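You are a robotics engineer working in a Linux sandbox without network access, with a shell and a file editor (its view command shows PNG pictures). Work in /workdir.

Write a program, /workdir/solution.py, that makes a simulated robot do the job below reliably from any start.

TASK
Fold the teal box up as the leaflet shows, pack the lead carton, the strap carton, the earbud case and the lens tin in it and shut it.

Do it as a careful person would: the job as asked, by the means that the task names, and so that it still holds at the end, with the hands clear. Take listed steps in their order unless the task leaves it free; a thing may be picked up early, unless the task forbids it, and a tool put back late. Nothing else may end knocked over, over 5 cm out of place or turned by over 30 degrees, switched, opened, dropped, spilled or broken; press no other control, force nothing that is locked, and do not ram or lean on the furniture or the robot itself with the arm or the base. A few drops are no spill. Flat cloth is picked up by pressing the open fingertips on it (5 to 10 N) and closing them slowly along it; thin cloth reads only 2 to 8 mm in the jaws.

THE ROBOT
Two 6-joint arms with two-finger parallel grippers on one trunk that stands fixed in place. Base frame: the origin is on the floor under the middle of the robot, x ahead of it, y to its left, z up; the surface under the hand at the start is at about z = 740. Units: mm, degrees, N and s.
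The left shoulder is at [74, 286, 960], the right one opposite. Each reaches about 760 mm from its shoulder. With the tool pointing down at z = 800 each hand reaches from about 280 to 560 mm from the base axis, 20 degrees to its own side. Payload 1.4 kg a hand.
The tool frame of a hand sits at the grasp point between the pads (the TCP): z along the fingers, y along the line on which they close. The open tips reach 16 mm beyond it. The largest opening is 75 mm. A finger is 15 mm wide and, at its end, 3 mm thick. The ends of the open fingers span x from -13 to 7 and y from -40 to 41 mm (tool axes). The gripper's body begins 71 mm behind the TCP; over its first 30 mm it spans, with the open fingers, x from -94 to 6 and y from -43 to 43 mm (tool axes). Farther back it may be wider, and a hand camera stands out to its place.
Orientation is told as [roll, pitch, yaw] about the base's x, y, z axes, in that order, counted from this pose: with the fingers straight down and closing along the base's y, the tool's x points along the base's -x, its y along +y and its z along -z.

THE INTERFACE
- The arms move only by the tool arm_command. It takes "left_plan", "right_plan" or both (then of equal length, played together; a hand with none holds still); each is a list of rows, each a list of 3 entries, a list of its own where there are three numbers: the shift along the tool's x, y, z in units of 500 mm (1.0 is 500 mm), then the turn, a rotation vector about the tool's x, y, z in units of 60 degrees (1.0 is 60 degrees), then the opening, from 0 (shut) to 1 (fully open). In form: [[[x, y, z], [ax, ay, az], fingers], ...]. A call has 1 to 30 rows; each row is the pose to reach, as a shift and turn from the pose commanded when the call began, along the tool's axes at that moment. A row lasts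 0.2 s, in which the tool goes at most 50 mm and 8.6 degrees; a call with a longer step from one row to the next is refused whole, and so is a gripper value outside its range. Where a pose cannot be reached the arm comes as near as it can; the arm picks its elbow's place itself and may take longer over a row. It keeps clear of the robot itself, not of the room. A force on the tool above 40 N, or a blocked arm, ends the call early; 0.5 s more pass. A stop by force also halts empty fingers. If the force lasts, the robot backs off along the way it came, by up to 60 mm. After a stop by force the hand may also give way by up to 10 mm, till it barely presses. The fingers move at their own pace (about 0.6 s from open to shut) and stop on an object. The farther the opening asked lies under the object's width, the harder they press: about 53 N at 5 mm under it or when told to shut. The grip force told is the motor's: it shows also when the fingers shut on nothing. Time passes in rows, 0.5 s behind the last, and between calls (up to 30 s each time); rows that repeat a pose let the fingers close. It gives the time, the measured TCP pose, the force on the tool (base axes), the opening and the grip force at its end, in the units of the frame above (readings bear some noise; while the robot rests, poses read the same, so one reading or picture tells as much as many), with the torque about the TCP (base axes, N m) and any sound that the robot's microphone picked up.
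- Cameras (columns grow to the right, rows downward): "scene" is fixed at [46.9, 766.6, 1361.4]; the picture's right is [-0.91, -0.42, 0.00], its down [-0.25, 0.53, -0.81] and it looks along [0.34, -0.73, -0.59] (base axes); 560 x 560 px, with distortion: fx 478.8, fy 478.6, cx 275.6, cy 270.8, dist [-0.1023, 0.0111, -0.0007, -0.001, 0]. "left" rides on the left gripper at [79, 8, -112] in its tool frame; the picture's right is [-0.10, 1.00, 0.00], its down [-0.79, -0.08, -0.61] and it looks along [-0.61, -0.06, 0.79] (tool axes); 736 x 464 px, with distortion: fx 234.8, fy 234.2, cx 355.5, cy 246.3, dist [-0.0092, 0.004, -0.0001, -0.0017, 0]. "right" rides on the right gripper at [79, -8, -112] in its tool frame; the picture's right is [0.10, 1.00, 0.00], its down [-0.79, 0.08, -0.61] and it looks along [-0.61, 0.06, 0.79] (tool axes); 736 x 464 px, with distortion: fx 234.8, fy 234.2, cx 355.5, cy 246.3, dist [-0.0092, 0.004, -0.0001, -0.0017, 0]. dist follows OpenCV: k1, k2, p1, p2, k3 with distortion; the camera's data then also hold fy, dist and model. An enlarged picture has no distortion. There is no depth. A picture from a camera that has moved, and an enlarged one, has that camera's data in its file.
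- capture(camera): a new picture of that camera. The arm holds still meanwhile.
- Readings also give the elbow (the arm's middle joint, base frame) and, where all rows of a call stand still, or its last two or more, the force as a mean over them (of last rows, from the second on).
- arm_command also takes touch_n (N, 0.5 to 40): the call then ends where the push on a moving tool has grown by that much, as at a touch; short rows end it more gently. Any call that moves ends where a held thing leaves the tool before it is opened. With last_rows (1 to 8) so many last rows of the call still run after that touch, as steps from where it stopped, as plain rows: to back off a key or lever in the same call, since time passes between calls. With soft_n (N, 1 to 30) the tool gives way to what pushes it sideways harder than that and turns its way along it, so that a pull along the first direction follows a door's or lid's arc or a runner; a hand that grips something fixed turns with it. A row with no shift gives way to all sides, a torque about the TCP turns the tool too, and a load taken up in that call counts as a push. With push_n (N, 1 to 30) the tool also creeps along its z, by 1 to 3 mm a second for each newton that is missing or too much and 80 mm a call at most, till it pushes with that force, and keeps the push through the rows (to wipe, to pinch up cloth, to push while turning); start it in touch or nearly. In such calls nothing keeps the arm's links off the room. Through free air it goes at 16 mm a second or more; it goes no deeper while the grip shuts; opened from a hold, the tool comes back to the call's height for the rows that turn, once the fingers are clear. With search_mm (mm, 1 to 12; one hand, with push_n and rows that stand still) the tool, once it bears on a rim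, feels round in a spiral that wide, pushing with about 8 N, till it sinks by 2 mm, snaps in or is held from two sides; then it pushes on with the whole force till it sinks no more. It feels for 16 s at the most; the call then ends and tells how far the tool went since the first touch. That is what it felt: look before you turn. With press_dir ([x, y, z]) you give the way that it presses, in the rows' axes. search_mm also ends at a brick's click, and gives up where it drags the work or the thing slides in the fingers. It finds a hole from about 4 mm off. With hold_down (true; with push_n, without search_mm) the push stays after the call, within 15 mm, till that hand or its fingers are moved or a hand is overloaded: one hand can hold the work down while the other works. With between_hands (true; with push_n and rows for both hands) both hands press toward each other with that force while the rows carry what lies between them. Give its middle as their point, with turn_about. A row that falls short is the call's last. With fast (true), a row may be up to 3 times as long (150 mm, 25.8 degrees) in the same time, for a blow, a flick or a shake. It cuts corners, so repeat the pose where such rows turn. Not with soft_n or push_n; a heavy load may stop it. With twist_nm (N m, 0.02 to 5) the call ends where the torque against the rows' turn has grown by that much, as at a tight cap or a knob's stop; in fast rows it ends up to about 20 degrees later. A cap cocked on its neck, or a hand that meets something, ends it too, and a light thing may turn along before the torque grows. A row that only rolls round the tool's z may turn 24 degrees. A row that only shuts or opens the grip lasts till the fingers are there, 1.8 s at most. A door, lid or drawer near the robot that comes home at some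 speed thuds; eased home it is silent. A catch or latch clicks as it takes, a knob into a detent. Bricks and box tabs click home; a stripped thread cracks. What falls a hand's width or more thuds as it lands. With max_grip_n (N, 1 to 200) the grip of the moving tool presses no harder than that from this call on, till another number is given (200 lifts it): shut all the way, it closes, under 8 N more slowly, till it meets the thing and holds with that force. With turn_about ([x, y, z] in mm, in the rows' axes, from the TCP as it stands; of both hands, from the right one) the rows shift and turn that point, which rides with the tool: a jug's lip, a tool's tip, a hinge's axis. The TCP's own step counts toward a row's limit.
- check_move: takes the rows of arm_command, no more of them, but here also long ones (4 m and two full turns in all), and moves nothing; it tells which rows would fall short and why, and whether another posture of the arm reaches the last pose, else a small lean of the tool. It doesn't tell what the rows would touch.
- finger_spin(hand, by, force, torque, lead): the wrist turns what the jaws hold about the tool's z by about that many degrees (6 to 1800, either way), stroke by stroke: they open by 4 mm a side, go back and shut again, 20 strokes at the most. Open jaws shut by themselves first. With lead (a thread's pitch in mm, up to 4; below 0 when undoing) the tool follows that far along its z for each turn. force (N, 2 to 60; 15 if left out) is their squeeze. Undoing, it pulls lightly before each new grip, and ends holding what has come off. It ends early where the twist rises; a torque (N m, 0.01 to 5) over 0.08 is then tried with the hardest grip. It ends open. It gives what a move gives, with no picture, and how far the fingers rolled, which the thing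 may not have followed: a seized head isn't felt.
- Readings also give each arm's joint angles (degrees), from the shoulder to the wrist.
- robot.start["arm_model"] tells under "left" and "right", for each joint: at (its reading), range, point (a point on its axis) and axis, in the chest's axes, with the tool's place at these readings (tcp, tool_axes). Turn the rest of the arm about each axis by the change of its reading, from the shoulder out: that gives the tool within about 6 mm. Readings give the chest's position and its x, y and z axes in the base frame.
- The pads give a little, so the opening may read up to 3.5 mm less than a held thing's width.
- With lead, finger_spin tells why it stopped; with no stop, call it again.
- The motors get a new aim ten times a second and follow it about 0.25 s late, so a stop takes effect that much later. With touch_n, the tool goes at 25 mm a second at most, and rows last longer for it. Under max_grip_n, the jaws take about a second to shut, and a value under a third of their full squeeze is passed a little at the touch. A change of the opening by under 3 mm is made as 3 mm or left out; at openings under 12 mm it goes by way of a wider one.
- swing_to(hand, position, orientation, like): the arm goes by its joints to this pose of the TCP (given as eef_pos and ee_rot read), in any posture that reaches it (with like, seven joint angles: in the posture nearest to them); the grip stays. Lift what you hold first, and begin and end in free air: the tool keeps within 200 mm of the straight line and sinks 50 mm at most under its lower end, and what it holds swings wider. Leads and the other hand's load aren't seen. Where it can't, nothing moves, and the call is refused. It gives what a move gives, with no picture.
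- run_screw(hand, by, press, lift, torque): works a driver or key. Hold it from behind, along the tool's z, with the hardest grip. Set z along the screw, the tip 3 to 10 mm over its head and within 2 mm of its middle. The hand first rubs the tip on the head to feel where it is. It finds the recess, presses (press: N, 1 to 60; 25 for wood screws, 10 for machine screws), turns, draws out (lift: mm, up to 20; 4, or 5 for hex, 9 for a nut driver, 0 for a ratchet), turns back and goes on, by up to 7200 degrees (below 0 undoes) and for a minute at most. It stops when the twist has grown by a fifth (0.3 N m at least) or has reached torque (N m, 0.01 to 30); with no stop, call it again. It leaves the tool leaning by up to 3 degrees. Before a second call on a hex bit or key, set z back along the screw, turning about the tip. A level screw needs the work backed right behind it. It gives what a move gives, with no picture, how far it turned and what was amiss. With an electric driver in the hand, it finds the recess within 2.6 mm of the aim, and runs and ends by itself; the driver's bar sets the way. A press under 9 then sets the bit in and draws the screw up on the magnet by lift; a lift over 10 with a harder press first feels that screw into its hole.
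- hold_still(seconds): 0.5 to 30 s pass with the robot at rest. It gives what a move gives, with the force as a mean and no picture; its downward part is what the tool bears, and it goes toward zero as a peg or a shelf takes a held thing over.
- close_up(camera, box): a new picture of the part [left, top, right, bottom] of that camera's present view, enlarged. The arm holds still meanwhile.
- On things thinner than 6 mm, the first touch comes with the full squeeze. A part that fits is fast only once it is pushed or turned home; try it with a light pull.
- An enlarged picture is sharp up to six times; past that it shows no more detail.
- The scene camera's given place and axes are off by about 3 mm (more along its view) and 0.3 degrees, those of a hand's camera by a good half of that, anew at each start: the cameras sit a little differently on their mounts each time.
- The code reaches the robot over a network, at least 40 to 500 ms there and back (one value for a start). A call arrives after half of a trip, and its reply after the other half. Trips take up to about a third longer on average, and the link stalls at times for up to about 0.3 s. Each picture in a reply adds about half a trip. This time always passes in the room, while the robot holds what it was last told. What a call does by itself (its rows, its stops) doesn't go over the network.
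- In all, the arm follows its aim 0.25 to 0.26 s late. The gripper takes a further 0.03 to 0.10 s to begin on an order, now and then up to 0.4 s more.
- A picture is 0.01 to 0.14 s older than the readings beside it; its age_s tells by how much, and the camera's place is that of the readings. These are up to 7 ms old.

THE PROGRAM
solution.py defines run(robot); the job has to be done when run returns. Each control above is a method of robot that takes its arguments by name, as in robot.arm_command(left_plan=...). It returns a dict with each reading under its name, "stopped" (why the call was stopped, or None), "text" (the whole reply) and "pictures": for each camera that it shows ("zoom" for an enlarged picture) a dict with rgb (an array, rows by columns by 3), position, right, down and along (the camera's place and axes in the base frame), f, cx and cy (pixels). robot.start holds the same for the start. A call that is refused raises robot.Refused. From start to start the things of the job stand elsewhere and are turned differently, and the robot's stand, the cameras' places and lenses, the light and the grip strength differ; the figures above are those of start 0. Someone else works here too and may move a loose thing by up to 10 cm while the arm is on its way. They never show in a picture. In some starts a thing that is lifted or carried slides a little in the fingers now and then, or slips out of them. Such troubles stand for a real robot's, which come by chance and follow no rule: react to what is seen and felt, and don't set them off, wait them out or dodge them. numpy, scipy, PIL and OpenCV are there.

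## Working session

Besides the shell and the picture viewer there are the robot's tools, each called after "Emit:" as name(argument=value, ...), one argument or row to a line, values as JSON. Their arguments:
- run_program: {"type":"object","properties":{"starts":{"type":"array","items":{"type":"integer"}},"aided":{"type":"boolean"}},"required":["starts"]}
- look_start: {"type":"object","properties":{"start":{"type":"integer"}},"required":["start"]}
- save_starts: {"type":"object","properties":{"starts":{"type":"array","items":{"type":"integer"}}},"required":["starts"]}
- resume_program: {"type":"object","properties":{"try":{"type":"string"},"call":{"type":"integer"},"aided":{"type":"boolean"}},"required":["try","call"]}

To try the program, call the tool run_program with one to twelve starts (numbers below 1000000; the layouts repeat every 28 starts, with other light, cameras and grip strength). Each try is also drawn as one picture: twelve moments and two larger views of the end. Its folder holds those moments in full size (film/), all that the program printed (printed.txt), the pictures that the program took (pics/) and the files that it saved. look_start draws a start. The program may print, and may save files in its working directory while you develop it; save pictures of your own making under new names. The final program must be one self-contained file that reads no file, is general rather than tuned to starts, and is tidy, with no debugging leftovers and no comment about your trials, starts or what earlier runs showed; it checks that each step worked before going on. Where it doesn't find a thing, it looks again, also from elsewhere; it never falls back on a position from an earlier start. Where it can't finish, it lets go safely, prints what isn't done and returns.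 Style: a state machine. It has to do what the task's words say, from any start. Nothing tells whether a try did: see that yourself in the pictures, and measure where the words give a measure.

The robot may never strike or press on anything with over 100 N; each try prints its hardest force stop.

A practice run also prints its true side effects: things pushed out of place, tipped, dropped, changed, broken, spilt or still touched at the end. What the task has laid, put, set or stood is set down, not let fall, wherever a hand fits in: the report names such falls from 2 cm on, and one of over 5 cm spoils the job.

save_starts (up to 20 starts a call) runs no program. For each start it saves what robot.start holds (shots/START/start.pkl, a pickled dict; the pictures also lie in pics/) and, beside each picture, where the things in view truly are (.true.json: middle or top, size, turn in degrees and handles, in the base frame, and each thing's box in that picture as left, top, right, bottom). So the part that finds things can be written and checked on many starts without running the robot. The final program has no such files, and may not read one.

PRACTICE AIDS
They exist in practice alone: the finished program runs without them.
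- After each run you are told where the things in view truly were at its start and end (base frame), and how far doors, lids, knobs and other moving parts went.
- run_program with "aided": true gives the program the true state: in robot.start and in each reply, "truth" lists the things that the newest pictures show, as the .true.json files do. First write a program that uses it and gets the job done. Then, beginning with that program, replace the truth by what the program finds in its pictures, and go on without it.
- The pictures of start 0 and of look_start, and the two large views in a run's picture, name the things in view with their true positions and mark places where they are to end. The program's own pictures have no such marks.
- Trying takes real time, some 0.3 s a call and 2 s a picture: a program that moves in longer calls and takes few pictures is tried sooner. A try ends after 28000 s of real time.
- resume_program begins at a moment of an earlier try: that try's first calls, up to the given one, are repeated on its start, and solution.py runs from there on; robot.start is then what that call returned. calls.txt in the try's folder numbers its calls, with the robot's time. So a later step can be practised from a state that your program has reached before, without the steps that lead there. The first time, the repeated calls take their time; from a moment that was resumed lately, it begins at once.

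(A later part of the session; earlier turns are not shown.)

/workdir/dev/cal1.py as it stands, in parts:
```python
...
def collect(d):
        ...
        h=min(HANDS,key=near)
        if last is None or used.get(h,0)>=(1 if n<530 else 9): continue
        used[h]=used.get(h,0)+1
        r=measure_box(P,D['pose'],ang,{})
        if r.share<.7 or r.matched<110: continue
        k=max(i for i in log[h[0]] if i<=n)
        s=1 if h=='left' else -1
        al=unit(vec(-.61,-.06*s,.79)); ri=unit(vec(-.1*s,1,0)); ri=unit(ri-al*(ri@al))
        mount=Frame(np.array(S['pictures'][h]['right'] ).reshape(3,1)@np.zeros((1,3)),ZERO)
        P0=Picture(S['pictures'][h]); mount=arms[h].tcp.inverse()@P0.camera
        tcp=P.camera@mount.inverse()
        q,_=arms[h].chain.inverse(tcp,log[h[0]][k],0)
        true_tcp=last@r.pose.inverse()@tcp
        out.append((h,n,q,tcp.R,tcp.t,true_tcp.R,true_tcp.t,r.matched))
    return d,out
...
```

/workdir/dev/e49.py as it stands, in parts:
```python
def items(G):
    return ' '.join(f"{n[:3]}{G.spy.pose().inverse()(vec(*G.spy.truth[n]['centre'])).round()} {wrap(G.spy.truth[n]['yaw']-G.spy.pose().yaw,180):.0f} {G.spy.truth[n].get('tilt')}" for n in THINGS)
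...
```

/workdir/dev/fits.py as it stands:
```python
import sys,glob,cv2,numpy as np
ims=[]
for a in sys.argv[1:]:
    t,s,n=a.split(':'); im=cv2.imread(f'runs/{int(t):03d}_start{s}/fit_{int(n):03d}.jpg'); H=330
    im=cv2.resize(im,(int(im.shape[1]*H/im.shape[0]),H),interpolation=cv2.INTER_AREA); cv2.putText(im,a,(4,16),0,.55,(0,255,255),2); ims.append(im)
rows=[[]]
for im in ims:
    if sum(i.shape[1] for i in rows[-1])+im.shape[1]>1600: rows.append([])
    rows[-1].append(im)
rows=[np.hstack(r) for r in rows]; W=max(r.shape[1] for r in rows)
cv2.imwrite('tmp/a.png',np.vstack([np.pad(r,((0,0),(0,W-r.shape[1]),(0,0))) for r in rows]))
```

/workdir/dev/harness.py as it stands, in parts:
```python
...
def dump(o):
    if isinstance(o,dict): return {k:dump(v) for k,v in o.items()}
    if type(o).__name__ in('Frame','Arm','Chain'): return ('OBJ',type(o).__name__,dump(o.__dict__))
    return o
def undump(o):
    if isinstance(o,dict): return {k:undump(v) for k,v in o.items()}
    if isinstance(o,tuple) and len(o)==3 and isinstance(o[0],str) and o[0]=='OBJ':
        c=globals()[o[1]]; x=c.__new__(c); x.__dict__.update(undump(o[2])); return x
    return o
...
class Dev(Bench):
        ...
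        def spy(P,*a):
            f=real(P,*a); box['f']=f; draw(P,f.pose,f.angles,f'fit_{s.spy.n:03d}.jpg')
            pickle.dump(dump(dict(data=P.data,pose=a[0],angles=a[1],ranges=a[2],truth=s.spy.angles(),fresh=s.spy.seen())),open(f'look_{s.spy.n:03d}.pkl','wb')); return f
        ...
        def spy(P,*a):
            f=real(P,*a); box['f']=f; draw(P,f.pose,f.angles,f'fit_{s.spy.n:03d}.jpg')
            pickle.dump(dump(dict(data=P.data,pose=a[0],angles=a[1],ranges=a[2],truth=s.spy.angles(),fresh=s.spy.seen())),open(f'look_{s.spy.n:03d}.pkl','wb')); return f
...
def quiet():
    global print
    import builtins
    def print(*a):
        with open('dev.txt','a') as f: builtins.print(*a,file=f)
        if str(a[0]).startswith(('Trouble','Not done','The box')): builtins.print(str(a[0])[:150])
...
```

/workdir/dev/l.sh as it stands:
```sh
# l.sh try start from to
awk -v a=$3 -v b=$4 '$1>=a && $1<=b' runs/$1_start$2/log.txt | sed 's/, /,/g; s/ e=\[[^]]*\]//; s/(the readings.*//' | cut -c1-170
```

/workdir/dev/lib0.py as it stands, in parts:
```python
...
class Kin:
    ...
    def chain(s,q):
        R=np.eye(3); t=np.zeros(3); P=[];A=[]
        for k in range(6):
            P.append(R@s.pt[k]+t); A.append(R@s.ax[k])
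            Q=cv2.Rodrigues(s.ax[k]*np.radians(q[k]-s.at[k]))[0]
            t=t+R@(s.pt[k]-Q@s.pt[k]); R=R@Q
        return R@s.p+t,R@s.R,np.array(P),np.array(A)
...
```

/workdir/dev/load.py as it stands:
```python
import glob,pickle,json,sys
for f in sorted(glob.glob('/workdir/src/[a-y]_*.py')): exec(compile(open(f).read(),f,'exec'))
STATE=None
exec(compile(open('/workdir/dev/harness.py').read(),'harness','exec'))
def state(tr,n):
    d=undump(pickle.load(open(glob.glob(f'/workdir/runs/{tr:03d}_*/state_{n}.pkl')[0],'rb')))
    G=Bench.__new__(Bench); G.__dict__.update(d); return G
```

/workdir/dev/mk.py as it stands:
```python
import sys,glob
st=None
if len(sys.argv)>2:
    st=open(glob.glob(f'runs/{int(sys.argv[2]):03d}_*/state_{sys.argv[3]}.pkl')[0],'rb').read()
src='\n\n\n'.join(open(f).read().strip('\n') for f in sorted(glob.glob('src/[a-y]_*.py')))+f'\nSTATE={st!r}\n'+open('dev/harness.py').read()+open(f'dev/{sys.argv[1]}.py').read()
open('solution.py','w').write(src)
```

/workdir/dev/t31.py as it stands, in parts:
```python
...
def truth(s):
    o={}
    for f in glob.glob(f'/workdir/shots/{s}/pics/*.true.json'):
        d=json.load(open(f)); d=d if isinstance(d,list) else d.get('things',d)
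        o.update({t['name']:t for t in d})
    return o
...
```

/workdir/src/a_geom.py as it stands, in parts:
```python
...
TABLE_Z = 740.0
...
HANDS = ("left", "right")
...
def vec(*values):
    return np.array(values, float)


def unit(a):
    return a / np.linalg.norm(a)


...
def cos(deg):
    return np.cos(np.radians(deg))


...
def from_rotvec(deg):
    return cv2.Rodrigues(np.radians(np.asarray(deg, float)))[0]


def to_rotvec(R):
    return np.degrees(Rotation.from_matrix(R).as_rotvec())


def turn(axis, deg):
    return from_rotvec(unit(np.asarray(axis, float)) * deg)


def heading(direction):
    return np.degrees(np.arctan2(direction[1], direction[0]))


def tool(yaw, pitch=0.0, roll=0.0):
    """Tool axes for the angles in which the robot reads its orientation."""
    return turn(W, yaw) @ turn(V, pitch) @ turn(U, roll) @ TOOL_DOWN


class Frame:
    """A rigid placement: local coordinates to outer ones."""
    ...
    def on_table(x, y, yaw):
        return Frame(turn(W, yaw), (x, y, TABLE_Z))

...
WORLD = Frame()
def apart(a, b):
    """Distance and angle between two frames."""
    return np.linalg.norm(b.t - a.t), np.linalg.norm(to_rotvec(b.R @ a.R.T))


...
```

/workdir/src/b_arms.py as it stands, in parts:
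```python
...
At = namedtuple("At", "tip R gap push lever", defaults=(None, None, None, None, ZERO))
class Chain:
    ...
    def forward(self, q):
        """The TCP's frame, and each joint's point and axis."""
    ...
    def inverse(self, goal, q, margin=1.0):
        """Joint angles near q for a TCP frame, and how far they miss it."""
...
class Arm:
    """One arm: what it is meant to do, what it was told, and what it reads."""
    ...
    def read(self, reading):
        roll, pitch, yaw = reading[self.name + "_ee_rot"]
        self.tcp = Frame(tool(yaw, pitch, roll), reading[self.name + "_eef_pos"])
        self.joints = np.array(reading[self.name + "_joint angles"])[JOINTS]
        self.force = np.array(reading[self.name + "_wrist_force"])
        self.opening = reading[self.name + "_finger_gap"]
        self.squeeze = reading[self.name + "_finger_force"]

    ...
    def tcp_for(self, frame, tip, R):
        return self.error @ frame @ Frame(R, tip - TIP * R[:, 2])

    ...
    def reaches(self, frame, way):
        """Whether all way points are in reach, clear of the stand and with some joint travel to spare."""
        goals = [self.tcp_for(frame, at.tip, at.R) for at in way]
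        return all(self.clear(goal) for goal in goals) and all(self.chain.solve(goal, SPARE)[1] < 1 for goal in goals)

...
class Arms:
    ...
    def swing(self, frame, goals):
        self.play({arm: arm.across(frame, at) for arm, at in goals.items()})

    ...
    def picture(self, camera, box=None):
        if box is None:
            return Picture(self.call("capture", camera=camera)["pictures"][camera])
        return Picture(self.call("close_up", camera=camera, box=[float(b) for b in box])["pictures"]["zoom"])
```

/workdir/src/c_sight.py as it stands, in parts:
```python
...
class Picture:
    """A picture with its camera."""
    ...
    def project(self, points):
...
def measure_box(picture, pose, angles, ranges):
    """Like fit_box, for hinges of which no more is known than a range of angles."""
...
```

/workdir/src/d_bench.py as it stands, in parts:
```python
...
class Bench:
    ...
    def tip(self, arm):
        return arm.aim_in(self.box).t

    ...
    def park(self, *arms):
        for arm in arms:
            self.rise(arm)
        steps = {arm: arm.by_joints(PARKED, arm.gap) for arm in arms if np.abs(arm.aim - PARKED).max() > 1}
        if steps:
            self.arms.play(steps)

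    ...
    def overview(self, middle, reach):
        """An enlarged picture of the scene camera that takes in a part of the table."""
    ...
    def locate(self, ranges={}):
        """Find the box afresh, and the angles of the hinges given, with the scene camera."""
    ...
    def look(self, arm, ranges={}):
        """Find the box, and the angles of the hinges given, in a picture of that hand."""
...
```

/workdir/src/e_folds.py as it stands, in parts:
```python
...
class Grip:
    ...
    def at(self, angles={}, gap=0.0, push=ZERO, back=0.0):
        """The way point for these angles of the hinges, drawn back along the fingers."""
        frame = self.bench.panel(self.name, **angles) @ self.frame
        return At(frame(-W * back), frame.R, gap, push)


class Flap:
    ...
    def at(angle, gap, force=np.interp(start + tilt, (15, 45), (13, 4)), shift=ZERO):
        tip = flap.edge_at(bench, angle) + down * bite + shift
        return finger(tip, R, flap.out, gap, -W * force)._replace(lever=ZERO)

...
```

View /workdir/tmp/a.png

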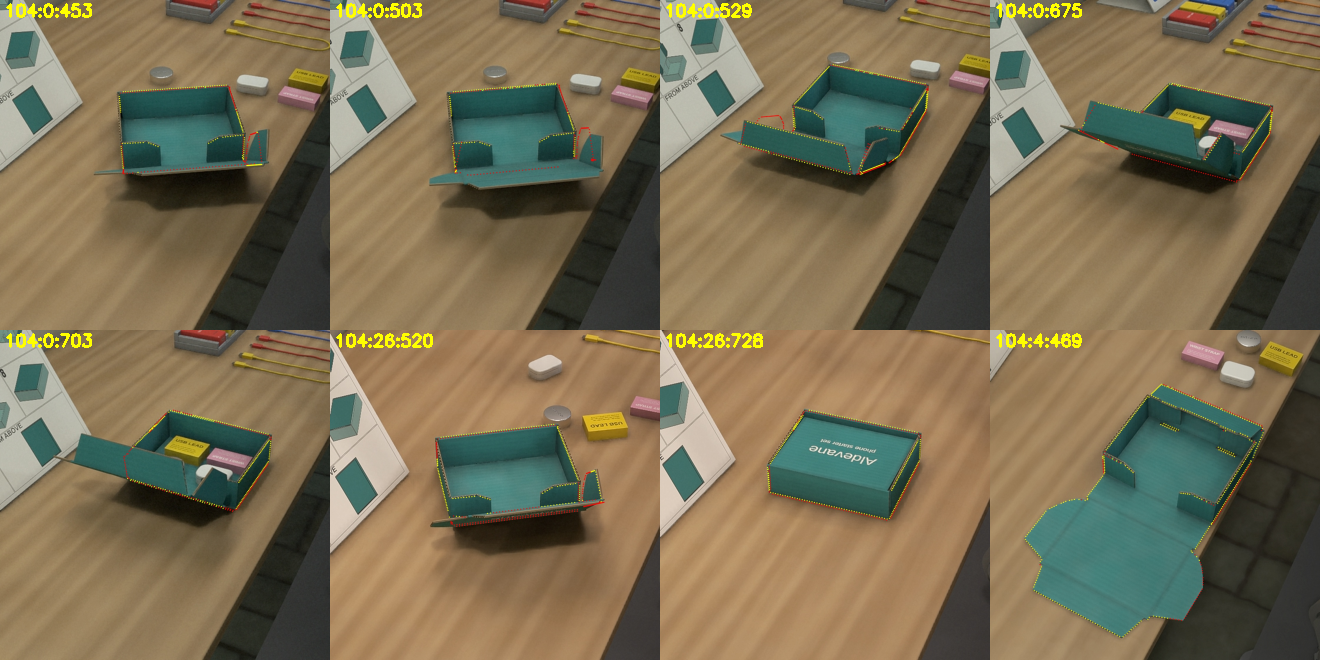

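```bash
cd /workdir; sh dev/l.sh 104 4 449 462; echo; sh dev/l.sh 104 26 414 424; grep -E "^\[(469|497|540|581)\]" runs/104_start4/dev.txt; echo; sh dev/l.sh 104 21 84 89; echo;  sh dev/l.sh 104 0 651 664; cat dev/sheet.py
```

```text
449 r n=5 p=[321.1,-149.3,875.5] r=[19.2,11.9,-3.4] F=[3.0,1.1,-0.6] g=56.0,0.0 q=[ 15  23 106  56  68  20]  
450 r n=2 p=[317.4,-147.5,848.4] r=[20.4,12.4,-2.7] F=[-0.6,0.1,1.4] g=56.0,0.1 q=[ 15  26 110  50  67  19]  
452 r n=2 p=[312.7,-142.2,827.9] r=[20.2,12.7,-3.8] F=[0.9,-0.4,1.6] g=56.0,0.1 q=[ 16  28 113  44  67  21]  
453 r n=2 p=[315.5,-139.8,826.3] r=[20.6,11.8,-4.0] F=[2.7,0.6,-0.8] g=56.0,0.0 q=[ 16  28 113  43  67  22]  
454 r n=30 p=[327.1,-41.9,806.1] r=[10.8,13.1,-6.1] F=[-0.6,-1.1,8.9] g=47.5,1.4 q=[32 41 93 49 73 39]  
455 r n=4 p=[327.1,-40.1,804.3] r=[0.7,13.6,-7.9] F=[-0.4,2.3,10.4] g=39.2,1.9 q=[35 47 83 59 80 42]  
456 r n=9 p=[331.7,-42.7,805.1] r=[3.4,28.1,-5.8] F=[3.3,0.8,6.7] g=19.1,60.1 q=[31 59 67 75 71 34]  
458 r n=3 p=[331.5,-46.0,804.1] r=[1.9,27.9,-6.7] F=[3.2,-0.2,6.1] g=10.4,47.8 q=[31 59 67 75 72 35]  
459 r n=17 p=[328.4,-45.3,787.6] r=[1.7,29.1,-7.2] F=[-0.3,0.4,6.5] g=13.1,2.0 q=[31 61 67 74 71 35] stopped in row 16 (right hand): the arm was blocked; the commanded po
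460 r n=4 p=[327.5,-47.9,790.1] r=[0.8,29.7,-8.3] F=[0.3,-1.1,3.5] g=35.0,0.0 q=[31 61 67 75 71 36]  
461 r n=5 p=[354.3,-52.1,833.7] r=[1.3,28.7,-7.1] F=[-5.4,-2.0,0.7] g=35.1,0.1 q=[29 62 54 87 72 33]  
462 r n=21 p=[371.5,-184.1,1375.7] r=[-177.9,-84.5,-161.9] F=[-1.2,0.8,3.8] g=35.1,0.0 q=[ 21 -21  76  30  90   0]  

414 r n=5 p=[298.6,-136.4,875.0] r=[20.9,9.6,-4.0] F=[2.5,0.5,-0.5] g=56.0,0.0 q=[ 18  17 115  49  67  24]  
415 r n=2 p=[297.2,-133.9,852.2] r=[22.2,9.9,-3.2] F=[-0.1,-0.1,1.0] g=56.0,0.0 q=[ 18  20 117  44  66  23]  
417 r n=2 p=[297.6,-132.0,829.9] r=[22.3,9.5,-3.6] F=[-0.3,0.1,2.5] g=56.0,0.1 q=[ 18  22 120  38  66  24]  
418 r n=2 p=[300.4,-131.0,828.0] r=[22.4,9.2,-3.8] F=[-1.9,-0.3,1.1] g=56.0,0.1 q=[ 18  23 119  38  66  24]  
419 r n=30 p=[311.0,-38.3,804.8] r=[10.0,10.6,-5.6] F=[-1.3,-1.1,9.0] g=46.2,0.9 q=[35 38 98 45 76 41]  
420 r n=3 p=[311.3,-36.9,803.4] r=[1.9,11.1,-7.2] F=[-0.7,0.6,9.3] g=39.5,1.2 q=[37 42 91 54 81 44]  
421 r n=9 p=[316.1,-38.7,803.3] r=[4.9,26.1,-5.1] F=[2.5,0.1,3.4] g=17.2,56.7 q=[33 54 76 68 70 36]  
423 r n=3 p=[314.6,-40.3,805.0] r=[4.2,26.7,-5.9] F=[2.0,1.1,0.6] g=13.5,5.3 q=[33 54 76 69 70 36]  
424 r n=17 p=[306.5,-41.8,778.8] r=[2.6,28.6,-6.7] F=[2.2,2.0,32.2] g=13.2,4.1 q=[33 58 77 67 70 37]  
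[469] S 0.90 [390  19] -4 err [-9. -0.] -1 front=53 inner=99 | off 
[497] S 0.91 [401  19] 0 err [-8. -1.] -1 front=48 inner=97 | off 
[540] S 0.95 [400  14] 0 err [-8. -1.] -1 front=54 inner=98 | off 
[581] S 0.90 [397  15] -1 err [-8. -1.] 0 front=54 inner=101 | off 

84 l n=9 p=[273.4,95.3,757.2] r=[1.6,1.1,-100.8] F=[-2.0,2.7,18.2] g=67.5,0.1 q=[ 51  31 122  27  92 -50]  
85 l n=1 p=[272.9,94.9,757.1] r=[1.5,1.1,-100.9] F=[-0.7,0.8,20.3] g=67.5,0.0 q=[ 51  31 122  27  92 -50]  
86 l n=8 p=[275.3,95.2,760.9] r=[-4.4,2.0,-101.0] F=[-2.3,0.5,22.7] g=65.7,8.9 q=[ 50  34 116  35  89 -51]  
87 l n=19 p=[283.8,94.0,775.5] r=[-33.4,1.5,-101.2] F=[1.8,-1.2,3.3] g=50.5,0.1 q=[ 42  54  83  73  75 -63] stopped in row 18 (left hand): the force on the tool passed it
88 r n=4 p=[368.4,-188.0,1387.5] r=[177.1,-82.8,-157.5] F=[0.8,0.2,1.5] g=69.4,0.1 q=[ 20 -21  74  30  91   0]  
89 r n=1 p=[383.3,-181.7,1367.3] r=[-173.0,-86.2,-166.6] F=[0.0,1.3,1.1] g=69.4,0.1 q=[ 20 -20  76  30  89   0]  

651 l n=7 p=[332.3,276.9,825.0] r=[-71.5,-7.5,31.1] F=[-0.2,-0.7,0.9] g=0.0,40.6 q=[-30  30 142  -1  18   2]  
653 l n=8 p=[410.3,156.2,784.0] r=[-73.3,-11.9,34.7] F=[0.6,0.7,2.8] g=0.0,40.5 q=[ -1  52 144 -79  40  57]  
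654 r n=17 p=[427.3,-198.2,861.2] r=[61.5,-6.6,-11.0] F=[-0.7,-1.0,1.7] g=0.0,40.8 q=[ -7  34 110  23  29   7]  
655 r n=1 p=[427.3,-196.3,845.1] r=[63.0,-6.1,-11.0] F=[0.2,-0.5,1.6] g=0.0,40.8 q=[ -7  37 110  20  28   8]  
657 r n=4 p=[427.5,-171.7,784.6] r=[62.9,-6.1,-10.7] F=[-0.4,-1.4,2.1] g=0.0,40.5 q=[ -4  46 114   1  29  15]  
658 r n=2 p=[434.6,-171.4,786.9] r=[63.1,-7.6,-10.8] F=[-3.2,-0.4,1.6] g=0.0,40.9 q=[ -4  46 113   0  29  15]  
659 r n=5 p=[429.0,-152.4,784.2] r=[62.9,-6.2,-10.8] F=[3.1,-1.0,-2.6] g=0.0,40.9 q=[ -1  46 115  -5  30  20]  
660 l n=29 p=[416.6,20.4,847.8] r=[-62.1,-16.7,32.1] F=[-2.6,1.4,0.8] g=0.0,41.0 q=[ 26  28 137 -47  69  60]  
660 r n=29 p=[428.6,-151.0,783.2] r=[62.9,-6.5,-10.9] F=[0.8,-2.6,-1.5] g=0.0,40.9 q=[  0  46 116  -7  30  21]  
661 l n=9 p=[415.4,38.7,812.2] r=[-61.4,-16.5,32.0] F=[-0.3,0.3,2.1] g=71.5,0.1 q=[ 23  35 139 -54  67  59]  
662 l n=8 p=[430.4,32.7,802.8] r=[-54.7,-20.5,33.3] F=[-0.3,5.9,5.5] g=71.4,0.0 q=[ 26  34 134 -45  76  56]  
662 r n=8 p=[431.3,-155.3,780.7] r=[61.9,-6.9,-11.7] F=[0.2,-3.4,-1.4] g=0.0,41.1 q=[ -1  46 116  -7  31  21]  
663 r n=6 p=[429.5,-201.9,841.7] r=[61.5,-10.9,-9.2] F=[1.1,-0.1,-0.9] g=0.0,41.0 q=[ -8  36 111  20  29   3]  
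import sys,glob,cv2,numpy as np
d=glob.glob(f'runs/{int(sys.argv[1]):03d}_*')[0]
kind=sys.argv[2] if len(sys.argv)>2 else 'zoom'
fs=sorted(f for f in glob.glob(d+'/pics/*.png') if any(k in f.split('/')[-1] for k in kind.split(',')) and not f.split('/')[-1].startswith('000'))
if len(sys.argv)>3: fs=eval('fs['+sys.argv[3]+']') if ':' in sys.argv[3] else [fs[int(i)] for i in sys.argv[3].split(',')]
H=int(sys.argv[4]) if len(sys.argv)>4 else 380
ims=[]
for f in fs:
    im=cv2.imread(f); im=cv2.resize(im,(int(im.shape[1]*H/im.shape[0]),H),interpolation=cv2.INTER_AREA); im=((im/255.)**.8*255).astype(np.uint8)
    cv2.putText(im,f.split('/')[-1][:-4],(4,16),0,.55,(0,255,255),2); ims.append(im)
rows=[[]]
for im in ims:
    if sum(i.shape[1] for i in rows[-1])+im.shape[1]>1560: rows.append([])
    rows[-1].append(im)
rows=[np.hstack(r) for r in rows]; W=max(r.shape[1] for r in rows)
cv2.imwrite('tmp/a.png',np.vstack([np.pad(r,((0,0),(0,W-r.shape[1]),(0,0))) for r in rows]))
```

```bash
cd /workdir; cat dev/t31.py | head -30; cat dev/t39.py | head -40; cat dev/dry.py
```

```text
exec(open('/workdir/dev/load.py').read())
def truth(s):
    o={}
    for f in glob.glob(f'/workdir/shots/{s}/pics/*.true.json'):
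        d=json.load(open(f)); d=d if isinstance(d,list) else d.get('things',d)
        o.update({t['name']:t for t in d})
    return o
if __name__=='__main__':
  ims=[]; K=.19
  P=lambda p:(int((560-p[1])*K),int((900-p[0])*K))
  for s in range(28):
    T=truth(s); im=np.full((int(780*K),int(1140*K),3),255,np.uint8); b=T['teal box']; F=Frame.on_table(*b['centre'][:2],b['yaw'])
    for p in PANELS.values(): cv2.polylines(im,[np.array([P(F(vec(*q,0))) for q in p.outline])],True,(150,150,0))
    for n,c in (('lead carton',(0,200,230)),('strap carton',(180,100,255)),('earbud case',(200,0,0)),('lens tin',(90,90,90))):
        t=T[n]; G=Frame.on_table(*t['centre'][:2],t['yaw']); a,bb=t['size'][:2]
        cv2.fillPoly(im,[np.array([P(G(vec(i*a/2,j*bb/2,0))) for i,j in((1,1),(1,-1),(-1,-1),(-1,1))])],c)
    for n,t in T.items():
        if 'plug' in n or n=='yellow lead': cv2.circle(im,P(t['centre']),2,(0,0,255),-1)
        if n=='leaflet': cv2.circle(im,P(t['centre']),4,(0,0,0),1)
    cv2.circle(im,P((60,-300)),int(470*K),(200,200,200)); cv2.circle(im,P((60,300)),int(470*K),(200,200,200)); cv2.line(im,P((120,0)),P((900,0)),(220,220,220))
    cv2.putText(im,str(s),(4,16),0,.55,(0,0,0),1); cv2.rectangle(im,(0,0),im.shape[1::-1],(0,0,0)); ims.append(im)
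    print(s,*[f"{n[:4]}({T[n]['centre'][0]:.0f},{T[n]['centre'][1]:.0f})r{np.hypot(T[n]['centre'][0]-60,T[n]['centre'][1]+300):.0f}" for n in('lead carton','strap carton','earbud case','lens tin') if np.hypot(T[n]['centre'][0]-60,T[n]['centre'][1]+300)>560])
  cv2.imwrite('tmp/a.png',np.vstack([np.hstack(ims[k:k+7]) for k in range(0,28,7)]))
__name__='x'; exec(open('/workdir/dev/t31.py').read())
ims=[]
for s in [int(a) for a in sys.argv[1:]]:
    class Fake: start=pickle.load(open(f'/workdir/shots/{s}/start.pkl','rb')); Refused=KeyError
    T=truth(s); G=Bench(Fake); b=T['teal box']; G.box=Frame.on_table(*b['centre'][:2],b['yaw']); G.locate=lambda:None; look_round(G)
    P=G.scene; x,y=np.meshgrid(np.arange(130,850,3),np.arange(-720,200,3)); px=np.float32(P.project(np.stack([x,y,0*x+740],-1)))
    im=cv2.remap(P.rgb[...,::-1].copy(),px,None,1); im=np.clip(im*1.3,0,255).astype(np.uint8)
    area=work_area(G); Q=lambda p:((p[0]-130)/3,(p[1]+720)/3)
    cv2.polylines(im,[np.int32([Q(p) for p in hull_of(area)])],True,(0,0,255),1)
    cv2.circle(im,tuple(np.int32(Q((60,-300)))),530//3,(255,255,255),1)
    im=np.ascontiguousarray(im.transpose(1,0,2)[::-1,::-1]); cv2.putText(im,str(s),(4,16),0,.55,(0,255,255),1); ims.append(im)
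cv2.imwrite('tmp/a.png',np.vstack([np.hstack(ims[k:k+5]) for k in range(0,len(ims),5)]))
"""kinematic dry run: the arms go where they aim, things follow; python3 dev/dry.py start..."""
import os,sys
starts=[int(a) for a in sys.argv[1:] if a.isdigit()]; QUIET='-q' in sys.argv
__name__='x'; exec(open('/workdir/dev/t31.py').read())
if QUIET:
    def note(*a): pass
rows=[0]
def call(self,control,**a):
    rows[0]+=max([len(v)*.2+.7 for k,v in a.items() if k.endswith('_plan')]+[a.get('seconds',0)])
    for arm in (self.left,self.right):
        arm.joints=arm.aim; arm.tcp=arm.chain.forward(arm.aim)[0]; arm.opening=max(arm.gap,2.0); arm.force=-arm.load[:3]
    self.clicks+=1
    return {'stopped':None,'text':''}
Arms.call=call; Arms.picture=lambda s,*a:None
Bench.check_grip=staticmethod(lambda *a:None)
Bench.look=lambda s,*a,**k:setattr(s,'box_touched',False)
def _loc(s,*a,**k):
    if hasattr(s,'on'): s.box=Frame(s.box.R,s.box.t+.7*(s.box(s.tip(s.left))-s.on)*(1,1,0)); del s.on
    s.park(s.left,s.right)
Bench.locate=_loc
_po=Bench.press_on
def _press(s,arm,at,f):
    r=_po(s,arm,at,f)
    if sys._getframe(1).f_code.co_name=='slide': s.on=s.box(s.tip(arm))
    return r
Bench.press_on=_press
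def survey(b):
    b.park(b.left,b.right); b.things={k:v for k,v in b.things.items() if k not in b.packed}; return b.scene
def sight(*a): pass
_pick=pick_up
def pick_up(b,arm,name,bearing,lean):
    LOG.append(f'{name[:4]}{lean}')
    try: _pick(b,arm,name,bearing,lean)
    except Trouble as t:
        if 'properly' not in str(t): raise
        b.arms.move(WORLD,{arm:[astride(b.things[name],bearing,lean,35)]})
def take_stock(b):
    b.travel(b.right, b.drawn_in(b.right, At(vec(0, 0, 100), leaning(NEAR, 5), OPEN)), 100)
    b.packed={k for k,p in b.things.items() if (np.abs(b.box.inverse()(p.t))<(85,65,9)).all()}|b.packed
_rake=rake; _note=note
def rake(b,p,name):
    global note
    got=[]; note=lambda *a:got.append(a)
    try: _rake(b,p,name)
    finally: note=_note
    for a in got:
        if a[0]=='rake' and a[1]==name: b.things[name]=Frame(t=a[3])@b.things[name]; LOG.append(f'RAKE-{name[:4]}{a[2]}{a[3][:2].round()}')
def free_table(b,picture,name):
    shift=vec(*TABLE_REACH,0)-TABLE.t; free=FREE.copy()
    for o in card_outlines(b.angles): free[filled(free.shape,(b.box(o)+shift)[:,:2])]=0
    for key,pose in b.things.items():
        if key!=name: free[filled(free.shape,hull_of(pose(THINGS[key].outline*1.1)+shift))]=0
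    return free
_free=open('/workdir/src/f_things.py').read(); _g=dict(globals()); exec(_free,_g)
_tuck=tuck_flap
def tuck_flap(b,t): _tuck(b,t); return True
ims=[]
for s in starts:
    class Fake: start=pickle.load(open(f'/workdir/shots/{s}/start.pkl','rb')); Refused=KeyError
    T=truth(s); G=Bench(Fake); b=T['teal box']; G.box=Frame.on_table(*b['centre'][:2],b['yaw']); rows[0]=0; LOG=[]
    G.things={n:Frame.on_table(*T[n]['centre'][:2],T[n]['yaw']) for n in THINGS}
    FREE=_g['free_table'](G,G.scene,None); shift=vec(*TABLE_REACH,0)-TABLE.t
    for pose in G.things.values(): cv2.circle(FREE,tuple((pose.t+shift)[:2].astype(int)),46,1,-1)
    FREE|=cv2.dilate(np.uint8(G.scene.from_above(TABLE,TABLE_REACH)(G.scene.teal>.25)),np.ones((15,15)))
    ys=[t['centre'][1] for n,t in T.items() if 'plug' in n or n=='yellow lead']; lim=max(ys+[-520])+(20 if any(n=='yellow lead' for n in T) else 70)
    FREE[int(lim+shift[1]):,:int(600+shift[0])]=1; FREE[:int(lim+shift[1])]=0
    state='find the box'
    try:
        while state:
            if state=='find the box' or not QUIET: pass
            STATES[state].action(G)
            if state=='find the box': FREE[:,:max(0,int(G.edge+shift[0]))]=0
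            if state=='fold the near side wall': keep=dict(G.things)
            if not QUIET: print('==',state,round(rows[0]))
            state=STATES[state].then
        print(s,'ok edge',G.edge,round(lim),round(rows[0]),*LOG)
    except Trouble as t:
        import traceback; print(s,'edge',G.edge,'FAIL',state,t,[f'{f.name}' for f in traceback.extract_tb(t.__traceback__)][1:-1],*LOG)
```

```bash
cd /workdir; cat > dev/t42.py <<'E'
__name__='x'; exec(open('/workdir/dev/t31.py').read())
ims=[]
for s in range(28):
    class Fake: start=pickle.load(open(f'/workdir/shots/{s}/start.pkl','rb')); Refused=KeyError
    T=truth(s); P=Picture(Fake.start['pictures']['scene']); K=5
    x,y=np.meshgrid(np.arange(100,950,K),np.arange(-450,650,K)); px=np.float32(P.project(np.stack([x,y,0*x+740],-1)))
    im=cv2.remap(P.rgb[...,::-1].copy(),px,None,1); im=np.clip(im*1.3,0,255).astype(np.uint8)
    Q=lambda p:(int((p[0]-100)/K),int((p[1]+450)/K))
    for xx in (300,500,700): cv2.line(im,Q((xx,-450)),Q((xx,650)),(255,255,255),1)
    for yy in (-300,0,300): cv2.line(im,Q((100,yy)),Q((950,yy)),(255,255,255),1)
    im=np.ascontiguousarray(im.transpose(1,0,2)[::-1,::-1]); cv2.putText(im,str(s),(4,16),0,.55,(0,255,255),2); ims.append(im)
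    l=[t for n,t in T.items() if 'leaflet' in n]
    if l: print(s,np.array(l[0]['centre']).astype(int),l[0].get('yaw'),end='; ')
cv2.imwrite('tmp/a.png',np.vstack([np.hstack(ims[k:k+7]) for k in range(0,len(ims),7)]))
E
python3 dev/t42.py
```

```text
(no output)
```

View /workdir/tmp/a.png

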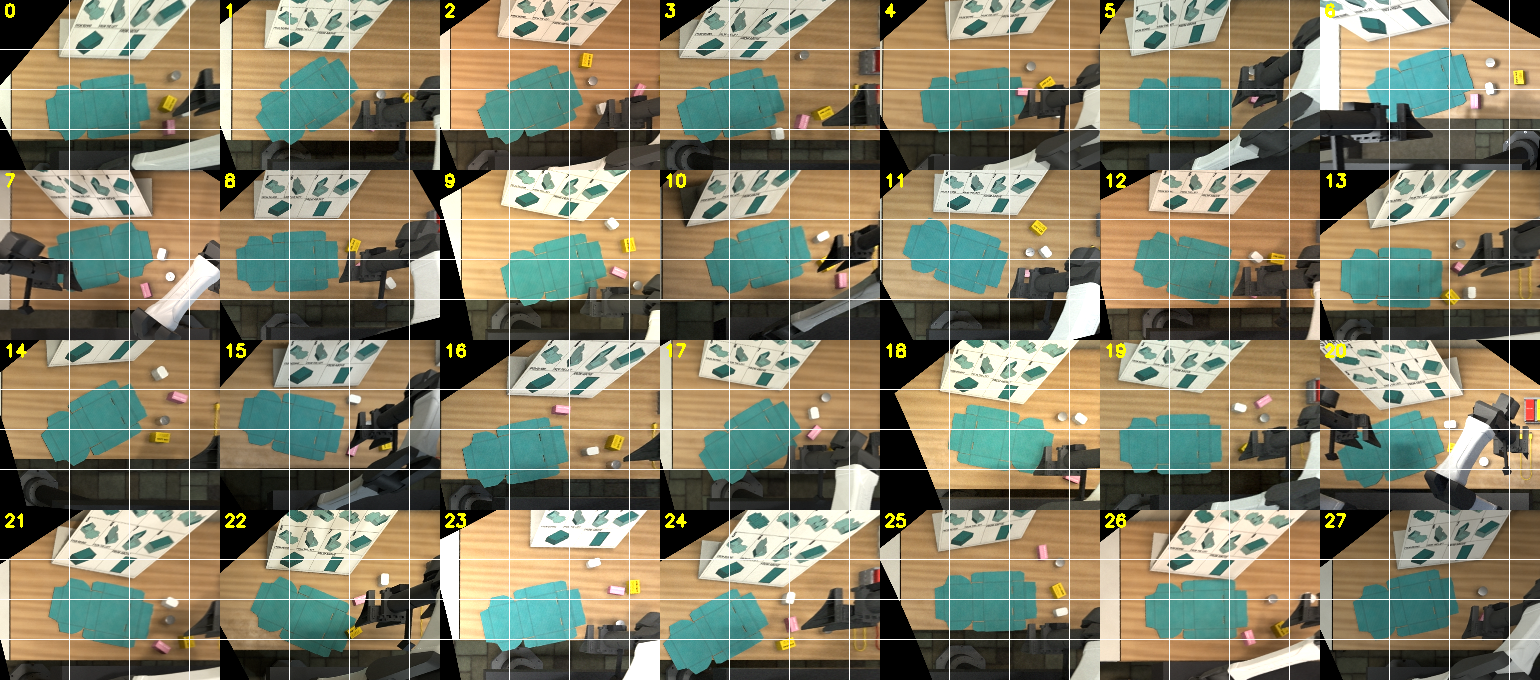

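```bash
cd /workdir; cat > dev/cal2.py <<'E'
def run(robot):
    quiet(); G=Dev(robot); G.locate(); rng=np.random.default_rng(1); out=[]
    Z=G.overview(G.box(V*50),(170,240,60)); fs=measure_box(Z,G.box,G.angles,{})
    for arm in (G.left,G.right):
        sh=arm.chain.points[0]*(1,1,0)+W*TABLE_Z; n=0; m=1 if arm is G.left else -1
        while n<16:
            r,h,b,yaw,lean,roll=rng.uniform((250,130,-20,-90,-15,-50),(500,260,20,90,50,50))
            b+=heading(G.box(V*50)-sh); at=At(sh+turn(W,b)@U*r+W*h,tool(b+yaw,0,0)@turn(V,-lean)@turn(U,roll),0.0)
            if at.tip[0]>490 or not arm.reaches(WORLD,[at]): continue
            cam=arm.tcp_for(WORLD,at.tip,at.R); look=cam.R@unit(vec(-.61,0,.79)); to=unit(G.box(V*50)-cam(vec(79,0,-112)))
            if look@to<cos(40): continue
            n+=1; G.arms.swing(WORLD,{arm:at}); P=G.arms.picture(arm.name); r=G.spy.last
            f=measure_box(P,G.box,G.angles,{}); print(arm.name,n,f.matched,round(f.share,2))
            out.append(dict(h=arm.name,q=arm.joints,sense=arm.sense.copy(),tcp=dump(arm.tcp),fit=dump(f.pose),n=f.matched,share=f.share,data=P.data,keys={k:v for k,v in r.items() if k.startswith(arm.name)}))
        G.park(arm)
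    b=G.spy.truth['teal box']
    pickle.dump(dict(views=out,truth=b,scene=dump(fs.pose),start={k:v for k,v in robot.start.items() if k not in('pictures',)}),open('cal.pkl','wb'))
E
python3 dev/mk.py cal2
```

```text
(no output)
```

Emit:
run_program(
  starts=[0,11,20],
  aided=true,
)

```text
start 0: the program ran to its end; ended at 147 s after 70 calls; force stops 0; side effects: none; picture: runs/105_start0/film.png
truly, at the start (base frame, mm): teal box middle [411.0, 96.0, 741.0], turned 8.0 degrees; lead carton middle [417.0, -174.0, 750.0], turned 153.0 degrees; teal box inside top [411.0, 98.0, 743.0], turned 8.0 degrees; strap carton middle [302.0, -185.0, 748.0], turned 4.0 degrees; earbud case middle [382.0, -249.0, 750.0], turned 7.0 degrees; lens tin middle [555.0, -209.0, 749.0], turned -145.0 degrees; teal box left side middle [289.0, 79.0, 741.0], turned to 0.0 degrees (shut 90.0, open 0.0); teal box left front ear middle [303.0, -22.0, 741.0], turned to -0.0 degrees (shut 90.0, open 0.0); teal box left back ear middle [275.0, 181.0, 741.0], turned to 0.0 degrees (shut 90.0, open 0.0); teal box front wall middle [425.0, -6.0, 741.0], turned to -0.0 degrees (shut 90.0, open 0.0); teal box wall top middle [429.0, -36.0, 741.0], turned to -0.0 degrees (shut 90.0, open 0.0); teal box back wall middle [397.0, 199.0, 741.0], turned to -0.0 degrees (shut 90.0, open 0.0); teal box inner wall middle [434.0, -65.0, 741.0], turned to -0.0 degrees (shut 90.0, open 0.0); teal box left lid wing middle [271.0, 283.0, 741.0], turned to 0.0 degrees (shut 90.0, open 0.0); teal box lid middle [383.0, 296.0, 741.0], turned to 0.0 degrees (shut 90.0, open 0.0); teal box right side middle [533.0, 113.0, 741.0], turned to 0.0 degrees (shut 90.0, open 0.0)
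truly, at the end (base frame, mm): teal box middle [411.0, 96.0, 741.0], turned 8.0 degrees; lead carton middle [417.0, -174.0, 750.0], turned 153.0 degrees; teal box inside top [411.0, 98.0, 743.0], turned 8.0 degrees; strap carton middle [302.0, -185.0, 748.0], turned 4.0 degrees; earbud case middle [382.0, -249.0, 750.0], turned 7.0 degrees; lens tin middle [555.0, -209.0, 749.0], turned -145.0 degrees
truly, parts that move: teal box left side turns from 90 (shut) to 0 (open) degrees: 0 at the start, 0 to 0 on the way, 0 at the end; teal box left front ear turns from 90 (shut) to 0 (open) degrees: -0 at the start, -0 to -0 on the way, -0 at the end; teal box left back ear turns from 90 (shut) to 0 (open) degrees: 0 at the start, 0 to 0 on the way, 0 at the end; teal box front wall turns from 90 (shut) to 0 (open) degrees: -0 at the start, -0 to -0 on the way, -0 at the end; teal box wall top turns from 90 (shut) to 0 (open) degrees: -0 at the start, -0 to -0 on the way, -0 at the end; teal box back wall turns from 90 (shut) to 0 (open) degrees: -0 at the start, -0 to -0 on the way, -0 at the end; teal box inner wall turns from 90 (shut) to 0 (open) degrees: -0 at the start, -0 to -0 on the way, -0 at the end; teal box left lid wing turns from 90 (shut) to 0 (open) degrees: 0 at the start, 0 to 0 on the way, 0 at the end

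start 11: the program ran to its end; ended at 132 s after 71 calls; force stops 0; side effects: none; picture: runs/105_start11/film.png
truly, at the start (base frame, mm): teal box middle [506.0, 214.0, 742.0], turned -18.0 degrees; lead carton middle [659.0, -133.0, 750.0], turned 50.0 degrees; teal box inside top [507.0, 216.0, 743.0], turned -18.0 degrees; strap carton middle [431.0, -84.0, 748.0], turned 88.0 degrees; earbud case middle [538.0, -169.0, 750.0], turned -142.0 degrees; lens tin middle [537.0, -90.0, 749.0], turned 98.0 degrees; teal box left front ear middle [357.0, 155.0, 742.0], turned to -0.0 degrees (shut 90.0, open 0.0); yellow lead middle [437.0, -435.0, 742.0]; teal box left side middle [389.0, 253.0, 742.0], turned to -0.0 degrees (shut 90.0, open 0.0); teal box wall top middle [465.0, 88.0, 742.0], turned to -0.0 degrees (shut 90.0, open 0.0); teal box inner wall middle [455.0, 60.0, 742.0], turned to 0.0 degrees (shut 90.0, open 0.0); teal box front wall middle [474.0, 116.0, 742.0], turned to 0.0 degrees (shut 90.0, open 0.0); large yellow plug middle [558.0, -459.0, 744.0], turned -90.0 degrees; teal box left back ear middle [421.0, 350.0, 742.0], turned to -0.0 degrees (shut 90.0, open 0.0); small yellow plug middle [557.0, -411.0, 744.0], turned -90.0 degrees; small red plug middle [557.0, -521.0, 744.0], turned -90.0 degrees
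truly, at the end (base frame, mm): teal box middle [506.0, 214.0, 742.0], turned -18.0 degrees; lead carton middle [659.0, -133.0, 750.0], turned 50.0 degrees; teal box inside top [507.0, 216.0, 743.0], turned -18.0 degrees; strap carton middle [431.0, -84.0, 748.0], turned 88.0 degrees; earbud case middle [538.0, -169.0, 750.0], turned -142.0 degrees; lens tin middle [537.0, -90.0, 749.0], turned 98.0 degrees
truly, parts that move: teal box left front ear turns from 90 (shut) to 0 (open) degrees: -0 at the start, -0 to -0 on the way, -0 at the end; teal box left side turns from 90 (shut) to 0 (open) degrees: -0 at the start, -0 to -0 on the way, -0 at the end; teal box wall top turns from 90 (shut) to 0 (open) degrees: -0 at the start, -0 to -0 on the way, -0 at the end; teal box inner wall turns from 90 (shut) to 0 (open) degrees: 0 at the start, 0 to 0 on the way, 0 at the end; teal box front wall turns from 90 (shut) to 0 (open) degrees: 0 at the start, 0 to 0 on the way, 0 at the end; teal box left back ear turns from 90 (shut) to 0 (open) degrees: -0 at the start, -0 to -0 on the way, -0 at the end; teal box back wall turns from 90 (shut) to 0 (open) degrees: -0.1 at the start, -0.1 to -0.1 on the way, -0.1 at the end; teal box left lid wing turns from 90 (shut) to 0 (open) degrees: -0 at the start, -0 to -0 on the way, -0 at the end

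start 20: the program ran to its end; ended at 118 s after 70 calls; force stops 0; side effects: none; picture: runs/105_start20/film.png
truly, at the start (base frame, mm): teal box middle [411.0, 226.0, 741.0], turned 19.0 degrees; lead carton middle [393.0, -41.0, 750.0], turned 77.0 degrees; teal box inside top [410.0, 228.0, 743.0], turned 19.0 degrees; strap carton middle [267.0, -40.0, 748.0], turned -106.0 degrees; earbud case middle [511.0, -18.0, 750.0], turned 95.0 degrees; lens tin middle [330.0, -183.0, 749.0], turned 6.0 degrees; teal box left side middle [294.0, 187.0, 741.0], turned to 0.0 degrees (shut 90.0, open 0.0); teal box left front ear middle [327.0, 90.0, 741.0], turned to -0.0 degrees (shut 90.0, open 0.0); teal box left back ear middle [261.0, 284.0, 741.0], turned to 0.0 degrees (shut 90.0, open 0.0); teal box front wall middle [444.0, 129.0, 741.0], turned to -0.0 degrees (shut 90.0, open 0.0); teal box back wall middle [377.0, 324.0, 741.0], turned to -0.0 degrees (shut 90.0, open 0.0); teal box wall top middle [454.0, 100.0, 741.0], turned to -0.0 degrees (shut 90.0, open 0.0); yellow lead middle [337.0, -385.0, 742.0]; teal box inner wall middle [463.0, 73.0, 741.0], turned to -0.0 degrees (shut 90.0, open 0.0); teal box right side middle [527.0, 266.0, 741.0], turned to 0.0 degrees (shut 90.0, open 0.0); teal box left lid wing middle [239.0, 384.0, 741.0], turned to 0.0 degrees (shut 90.0, open 0.0)
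truly, at the end (base frame, mm): teal box middle [411.0, 226.0, 741.0], turned 19.0 degrees; lead carton middle [393.0, -41.0, 750.0], turned 77.0 degrees; teal box inside top [410.0, 228.0, 743.0], turned 19.0 degrees; strap carton middle [267.0, -40.0, 748.0], turned -106.0 degrees; earbud case middle [511.0, -18.0, 750.0], turned 95.0 degrees; lens tin middle [330.0, -183.0, 749.0], turned 6.0 degrees
truly, parts that move: teal box left side turns from 90 (shut) to 0 (open) degrees: 0 at the start, 0 to 0 on the way, 0 at the end; teal box left front ear turns from 90 (shut) to 0 (open) degrees: -0 at the start, -0 to -0 on the way, -0 at the end; teal box left back ear turns from 90 (shut) to 0 (open) degrees: 0 at the start, 0 to 0 on the way, 0 at the end; teal box front wall turns from 90 (shut) to 0 (open) degrees: -0 at the start, -0 to -0 on the way, -0 at the end; teal box back wall turns from 90 (shut) to 0 (open) degrees: -0 at the start, -0 to -0 on the way, -0 at the end; teal box wall top turns from 90 (shut) to 0 (open) degrees: -0 at the start, -0 to -0 on the way, -0 at the end; teal box inner wall turns from 90 (shut) to 0 (open) degrees: -0 at the start, -0 to -0 on the way, -0 at the end; teal box right side turns from 90 (shut) to 0 (open) degrees: 0 at the start, 0 to 0 on the way, 0 at the end
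```

```bash
cd /workdir; cat > dev/cal3.py <<'E'
exec(open('/workdir/dev/load.py').read())
from scipy.optimize import least_squares
def gravity(ch,q):
    tcp,pts,ax=ch.forward(q); ms=[(pts[1]+pts[2])/2,(pts[2]+pts[3])/2,pts[4],tcp(vec(0,0,-90))]; w=[1.5,1.2,.5,.9]; owner=[1,2,4,5]
    return np.array([sum(m*9.81*np.cross(c-pts[j],-W)@ax[j]/1000 for c,m,o in zip(ms,w,owner) if o>=j) for j in range(6)])
for s in (0,11,20):
    D=pickle.load(open(f'/workdir/runs/105_start{s}/cal.pkl','rb')); A={h:Arm(h,D['start']) for h in HANDS}; b=D['truth']
    X=[dict(v,tcp=undump(v['tcp']),fit=undump(v['fit'])) for v in D['views'] if v['share']>.7 and v['n']>100]
    print(s,len(X),'n',np.percentile([v['n'] for v in D['views']],[0,25,50]),'model vs read',np.array([apart(A[v['h']].chain.forward(v['q'])[0],v['tcp']) for v in X]).max(0), X[0]['q'])
    for v in X: v['g']=gravity(A[v['h']].chain,v['q']); v['f0']=A[v['h']].chain.forward(v['q'])[0]
    def res(p,use,vs):
        box=Frame.on_table(*(vec(*b['centre'][:2],b['yaw'])+p[:3])); box.t[2]+=p[3]*use[0]; o=[]
        for v in vs:
            k=HANDS.index(v['h']); d=p[4+6*k:10+6*k]+use[1]*p[16:22]*v['g']+use[2]*p[22:28]*v['sense']
            t=A[v['h']].chain.forward(v['q']+d)[0]@v['f0'].inverse()@v['tcp']@Frame(from_rotvec(p[34+3*k:37+3*k]*use[3]),p[28+3*k:31+3*k]*use[3])
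            seen=box@v['fit'].inverse()@v['tcp']
            o.append(np.r_[t.t-seen.t,to_rotvec(t.R@seen.R.T)*4])
        return np.array(o)
    sig=np.r_[9,9,3,2,[2]*12,[.3]*6,[.5]*6,[1.7]*6,[.2]*6]
    for use in ((0,0,0,0),(1,0,0,0),(1,0,0,1),(1,1,0,1),(1,0,1,1),(1,1,1,1)):
        fit=lambda vs:least_squares(lambda p:np.r_[res(p,use,vs).ravel(),p/sig],np.zeros(40),loss='soft_l1').x
        p=fit(X); r=res(p,use,X); cv=res(fit(X[::2]),use,X[1::2]) if use in((1,0,0,1),(1,1,1,1),(0,0,0,0)) else r*0
        print(use,'rms',np.sqrt((r**2).mean(0)),'cv',np.sqrt((cv**2).mean(0)),'box',p[:4])
    np.set_printoptions(precision=2); print('  off',p[4:16],'\n  grav',p[16:22],'play',p[22:28],'mount',p[28:34]); np.set_printoptions(precision=1)
    sc=undump(D['scene']); print('  scene',sc.t-vec(*b['centre'][:2],740),to_rotvec(sc.R))
E
python3 dev/cal3.py
```

```text
0 32 n [227.  277.8 305.5] model vs read [0.9 0.2] [ -1.3  25.1  91.7  49.9  62.6 -10.1]
(0, 0, 0, 0) rms [1.7 1.1 1.1 0.8 1.1 1. ] cv [2.  1.1 1.5 1.2 0.9 0.9] box [-11.   -2.4  -0.4  -0. ]
(1, 0, 0, 0) rms [1.4 1.2 1.2 0.8 1.1 1. ] cv [0. 0. 0. 0. 0. 0.] box [-11.2  -2.6  -0.4   2.9]
(1, 0, 0, 1) rms [1.2 1.1 1.1 0.8 1.2 1. ] cv [1.5 1.2 1.6 1.2 1.1 0.9] box [-10.7  -2.8  -0.4   3.3]
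(1, 1, 0, 1) rms [0.8 1.1 0.9 0.8 1.  0.9] cv [0. 0. 0. 0. 0. 0.] box [-12.9  -2.6  -0.3   3. ]
(1, 0, 1, 1) rms [0.9 0.9 1.  0.8 1.1 0.4] cv [0. 0. 0. 0. 0. 0.] box [-10.2  -1.9  -0.3   5.1]
(1, 1, 1, 1) rms [0.7 0.8 0.7 0.8 0.9 0.4] cv [1.2 1.  0.9 1.  0.9 0.4] box [-11.5  -1.9  -0.3   3.3]
  off [-0.07 -1.2  -0.29  1.64 -0.34  2.42 -0.81 -0.9  -0.88  3.27 -1.06  1.4 ] 
  grav [0.   0.1  0.29 0.06 0.09 0.08] play [-0.19 -0.15 -0.08 -0.07 -0.05 -0.1 ] mount [-0.42  0.76 -0.35 -0.32  0.05 -1.54]
  scene [0.4 4.3 1.5] [ 0.1 -0.1  8.1]
11 32 n [235.  293.8 322. ] model vs read [0.9 0.1] [-13.4   1.3 138.2  -1.6  69.6  34.9]
(0, 0, 0, 0) rms [1.9 1.4 1.2 0.9 1.  0.9] cv [1.9 1.7 1.4 1.  1.1 0.9] box [ 4.  -1.1 -0.7 -0. ]
(1, 0, 0, 0) rms [1.8 1.4 1.2 0.9 1.  0.9] cv [0. 0. 0. 0. 0. 0.] box [ 4.1 -1.2 -0.7  1.6]
(1, 0, 0, 1) rms [1.7 1.2 1.  0.8 1.  0.8] cv [1.7 1.4 1.2 0.9 1.  1. ] box [ 4.3 -1.8 -0.9  1.7]
(1, 1, 0, 1) rms [1.4 0.9 0.9 0.6 0.8 0.8] cv [0. 0. 0. 0. 0. 0.] box [ 3.  -1.8 -0.8  1.1]
(1, 0, 1, 1) rms [1.5 0.9 0.9 0.6 1.  0.6] cv [0. 0. 0. 0. 0. 0.] box [ 5.  -1.9 -0.9  2.1]
(1, 1, 1, 1) rms [1.2 0.8 0.8 0.5 0.6 0.6] cv [1.1 1.  1.1 0.7 0.9 0.6] box [ 4.1 -1.9 -0.9  0.8]
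  off [ 1.51 -0.72 -0.47 -1.97  2.45 -3.24 -0.46 -0.11 -1.2   0.46 -0.32  1.93] 
  grav [-0.    0.07  0.11  0.57  0.08 -0.07] play [-0.14 -0.06  0.01  0.05 -0.14 -0.08] mount [-1.49  1.29  1.02 -1.13 -0.32  0.78]
  scene [-3.8 -1.2 -1.7] [ -0.2  -0.1 -18.4]Traceback (most recent call last):
  File "/workdir/dev/cal3.py", line 9, in <module>
    print(s,len(X),'n',np.percentile([v['n'] for v in D['views']],[0,25,50]),'model vs read',np.array([apart(A[v['h']].chain.forward(v['q'])[0],v['tcp']) for v in X]).max(0), X[0]['q'])
                                                                                             ~~~~~~~~~~~~~~~~~~~~~~~~~~~~~~~~~~~~~~~~~~~~~~~~~~~~~~~~~~~~~~~~~~~~~~~~~~~~~^^^
    return umr_maximum(a, axis, None, out, keepdims, initial, where)
ValueError: zero-size array to reduction operation maximum which has no identity
```

```bash
cd /workdir; head -8 runs/105_start20/dev.txt; python3 dev/fits.py 105:20:3 2>&1 | tail -1; ls runs/105_start20/pics | head -20 | tr '\n' ' '; python3 - <<'E'
import cv2,numpy as np,glob
a=cv2.imread('/workdir/tmp/a.png'); fs=sorted(glob.glob('/workdir/runs/105_start20/pics/*left.png'))[1:3]
ims=[a]+[cv2.resize(cv2.imread(f),(523,330)) for f in fs]
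cv2.imwrite('/workdir/tmp/a.png',np.hstack(ims))
E
```

```text
[3] S 0.05 [444 230] -16 err [34.  4.] -35  | off 
left 1 15 0.06
left 2 11 0.05
left 3 34 0.12
left 4 16 0.06
left 5 20 0.09
left 6 33 0.1
left 7 31 0.12
000_left.json 000_left.png 000_right.json 000_right.png 000_scene.json 000_scene.png 003_scene.json 003_scene.png 004_zoom.json 004_zoom.png 005_zoom.json 005_zoom.png 008_left.json 008_left.png 010_left.json 010_left.png 013_left.json 013_left.png 015_left.json 015_left.png 
```

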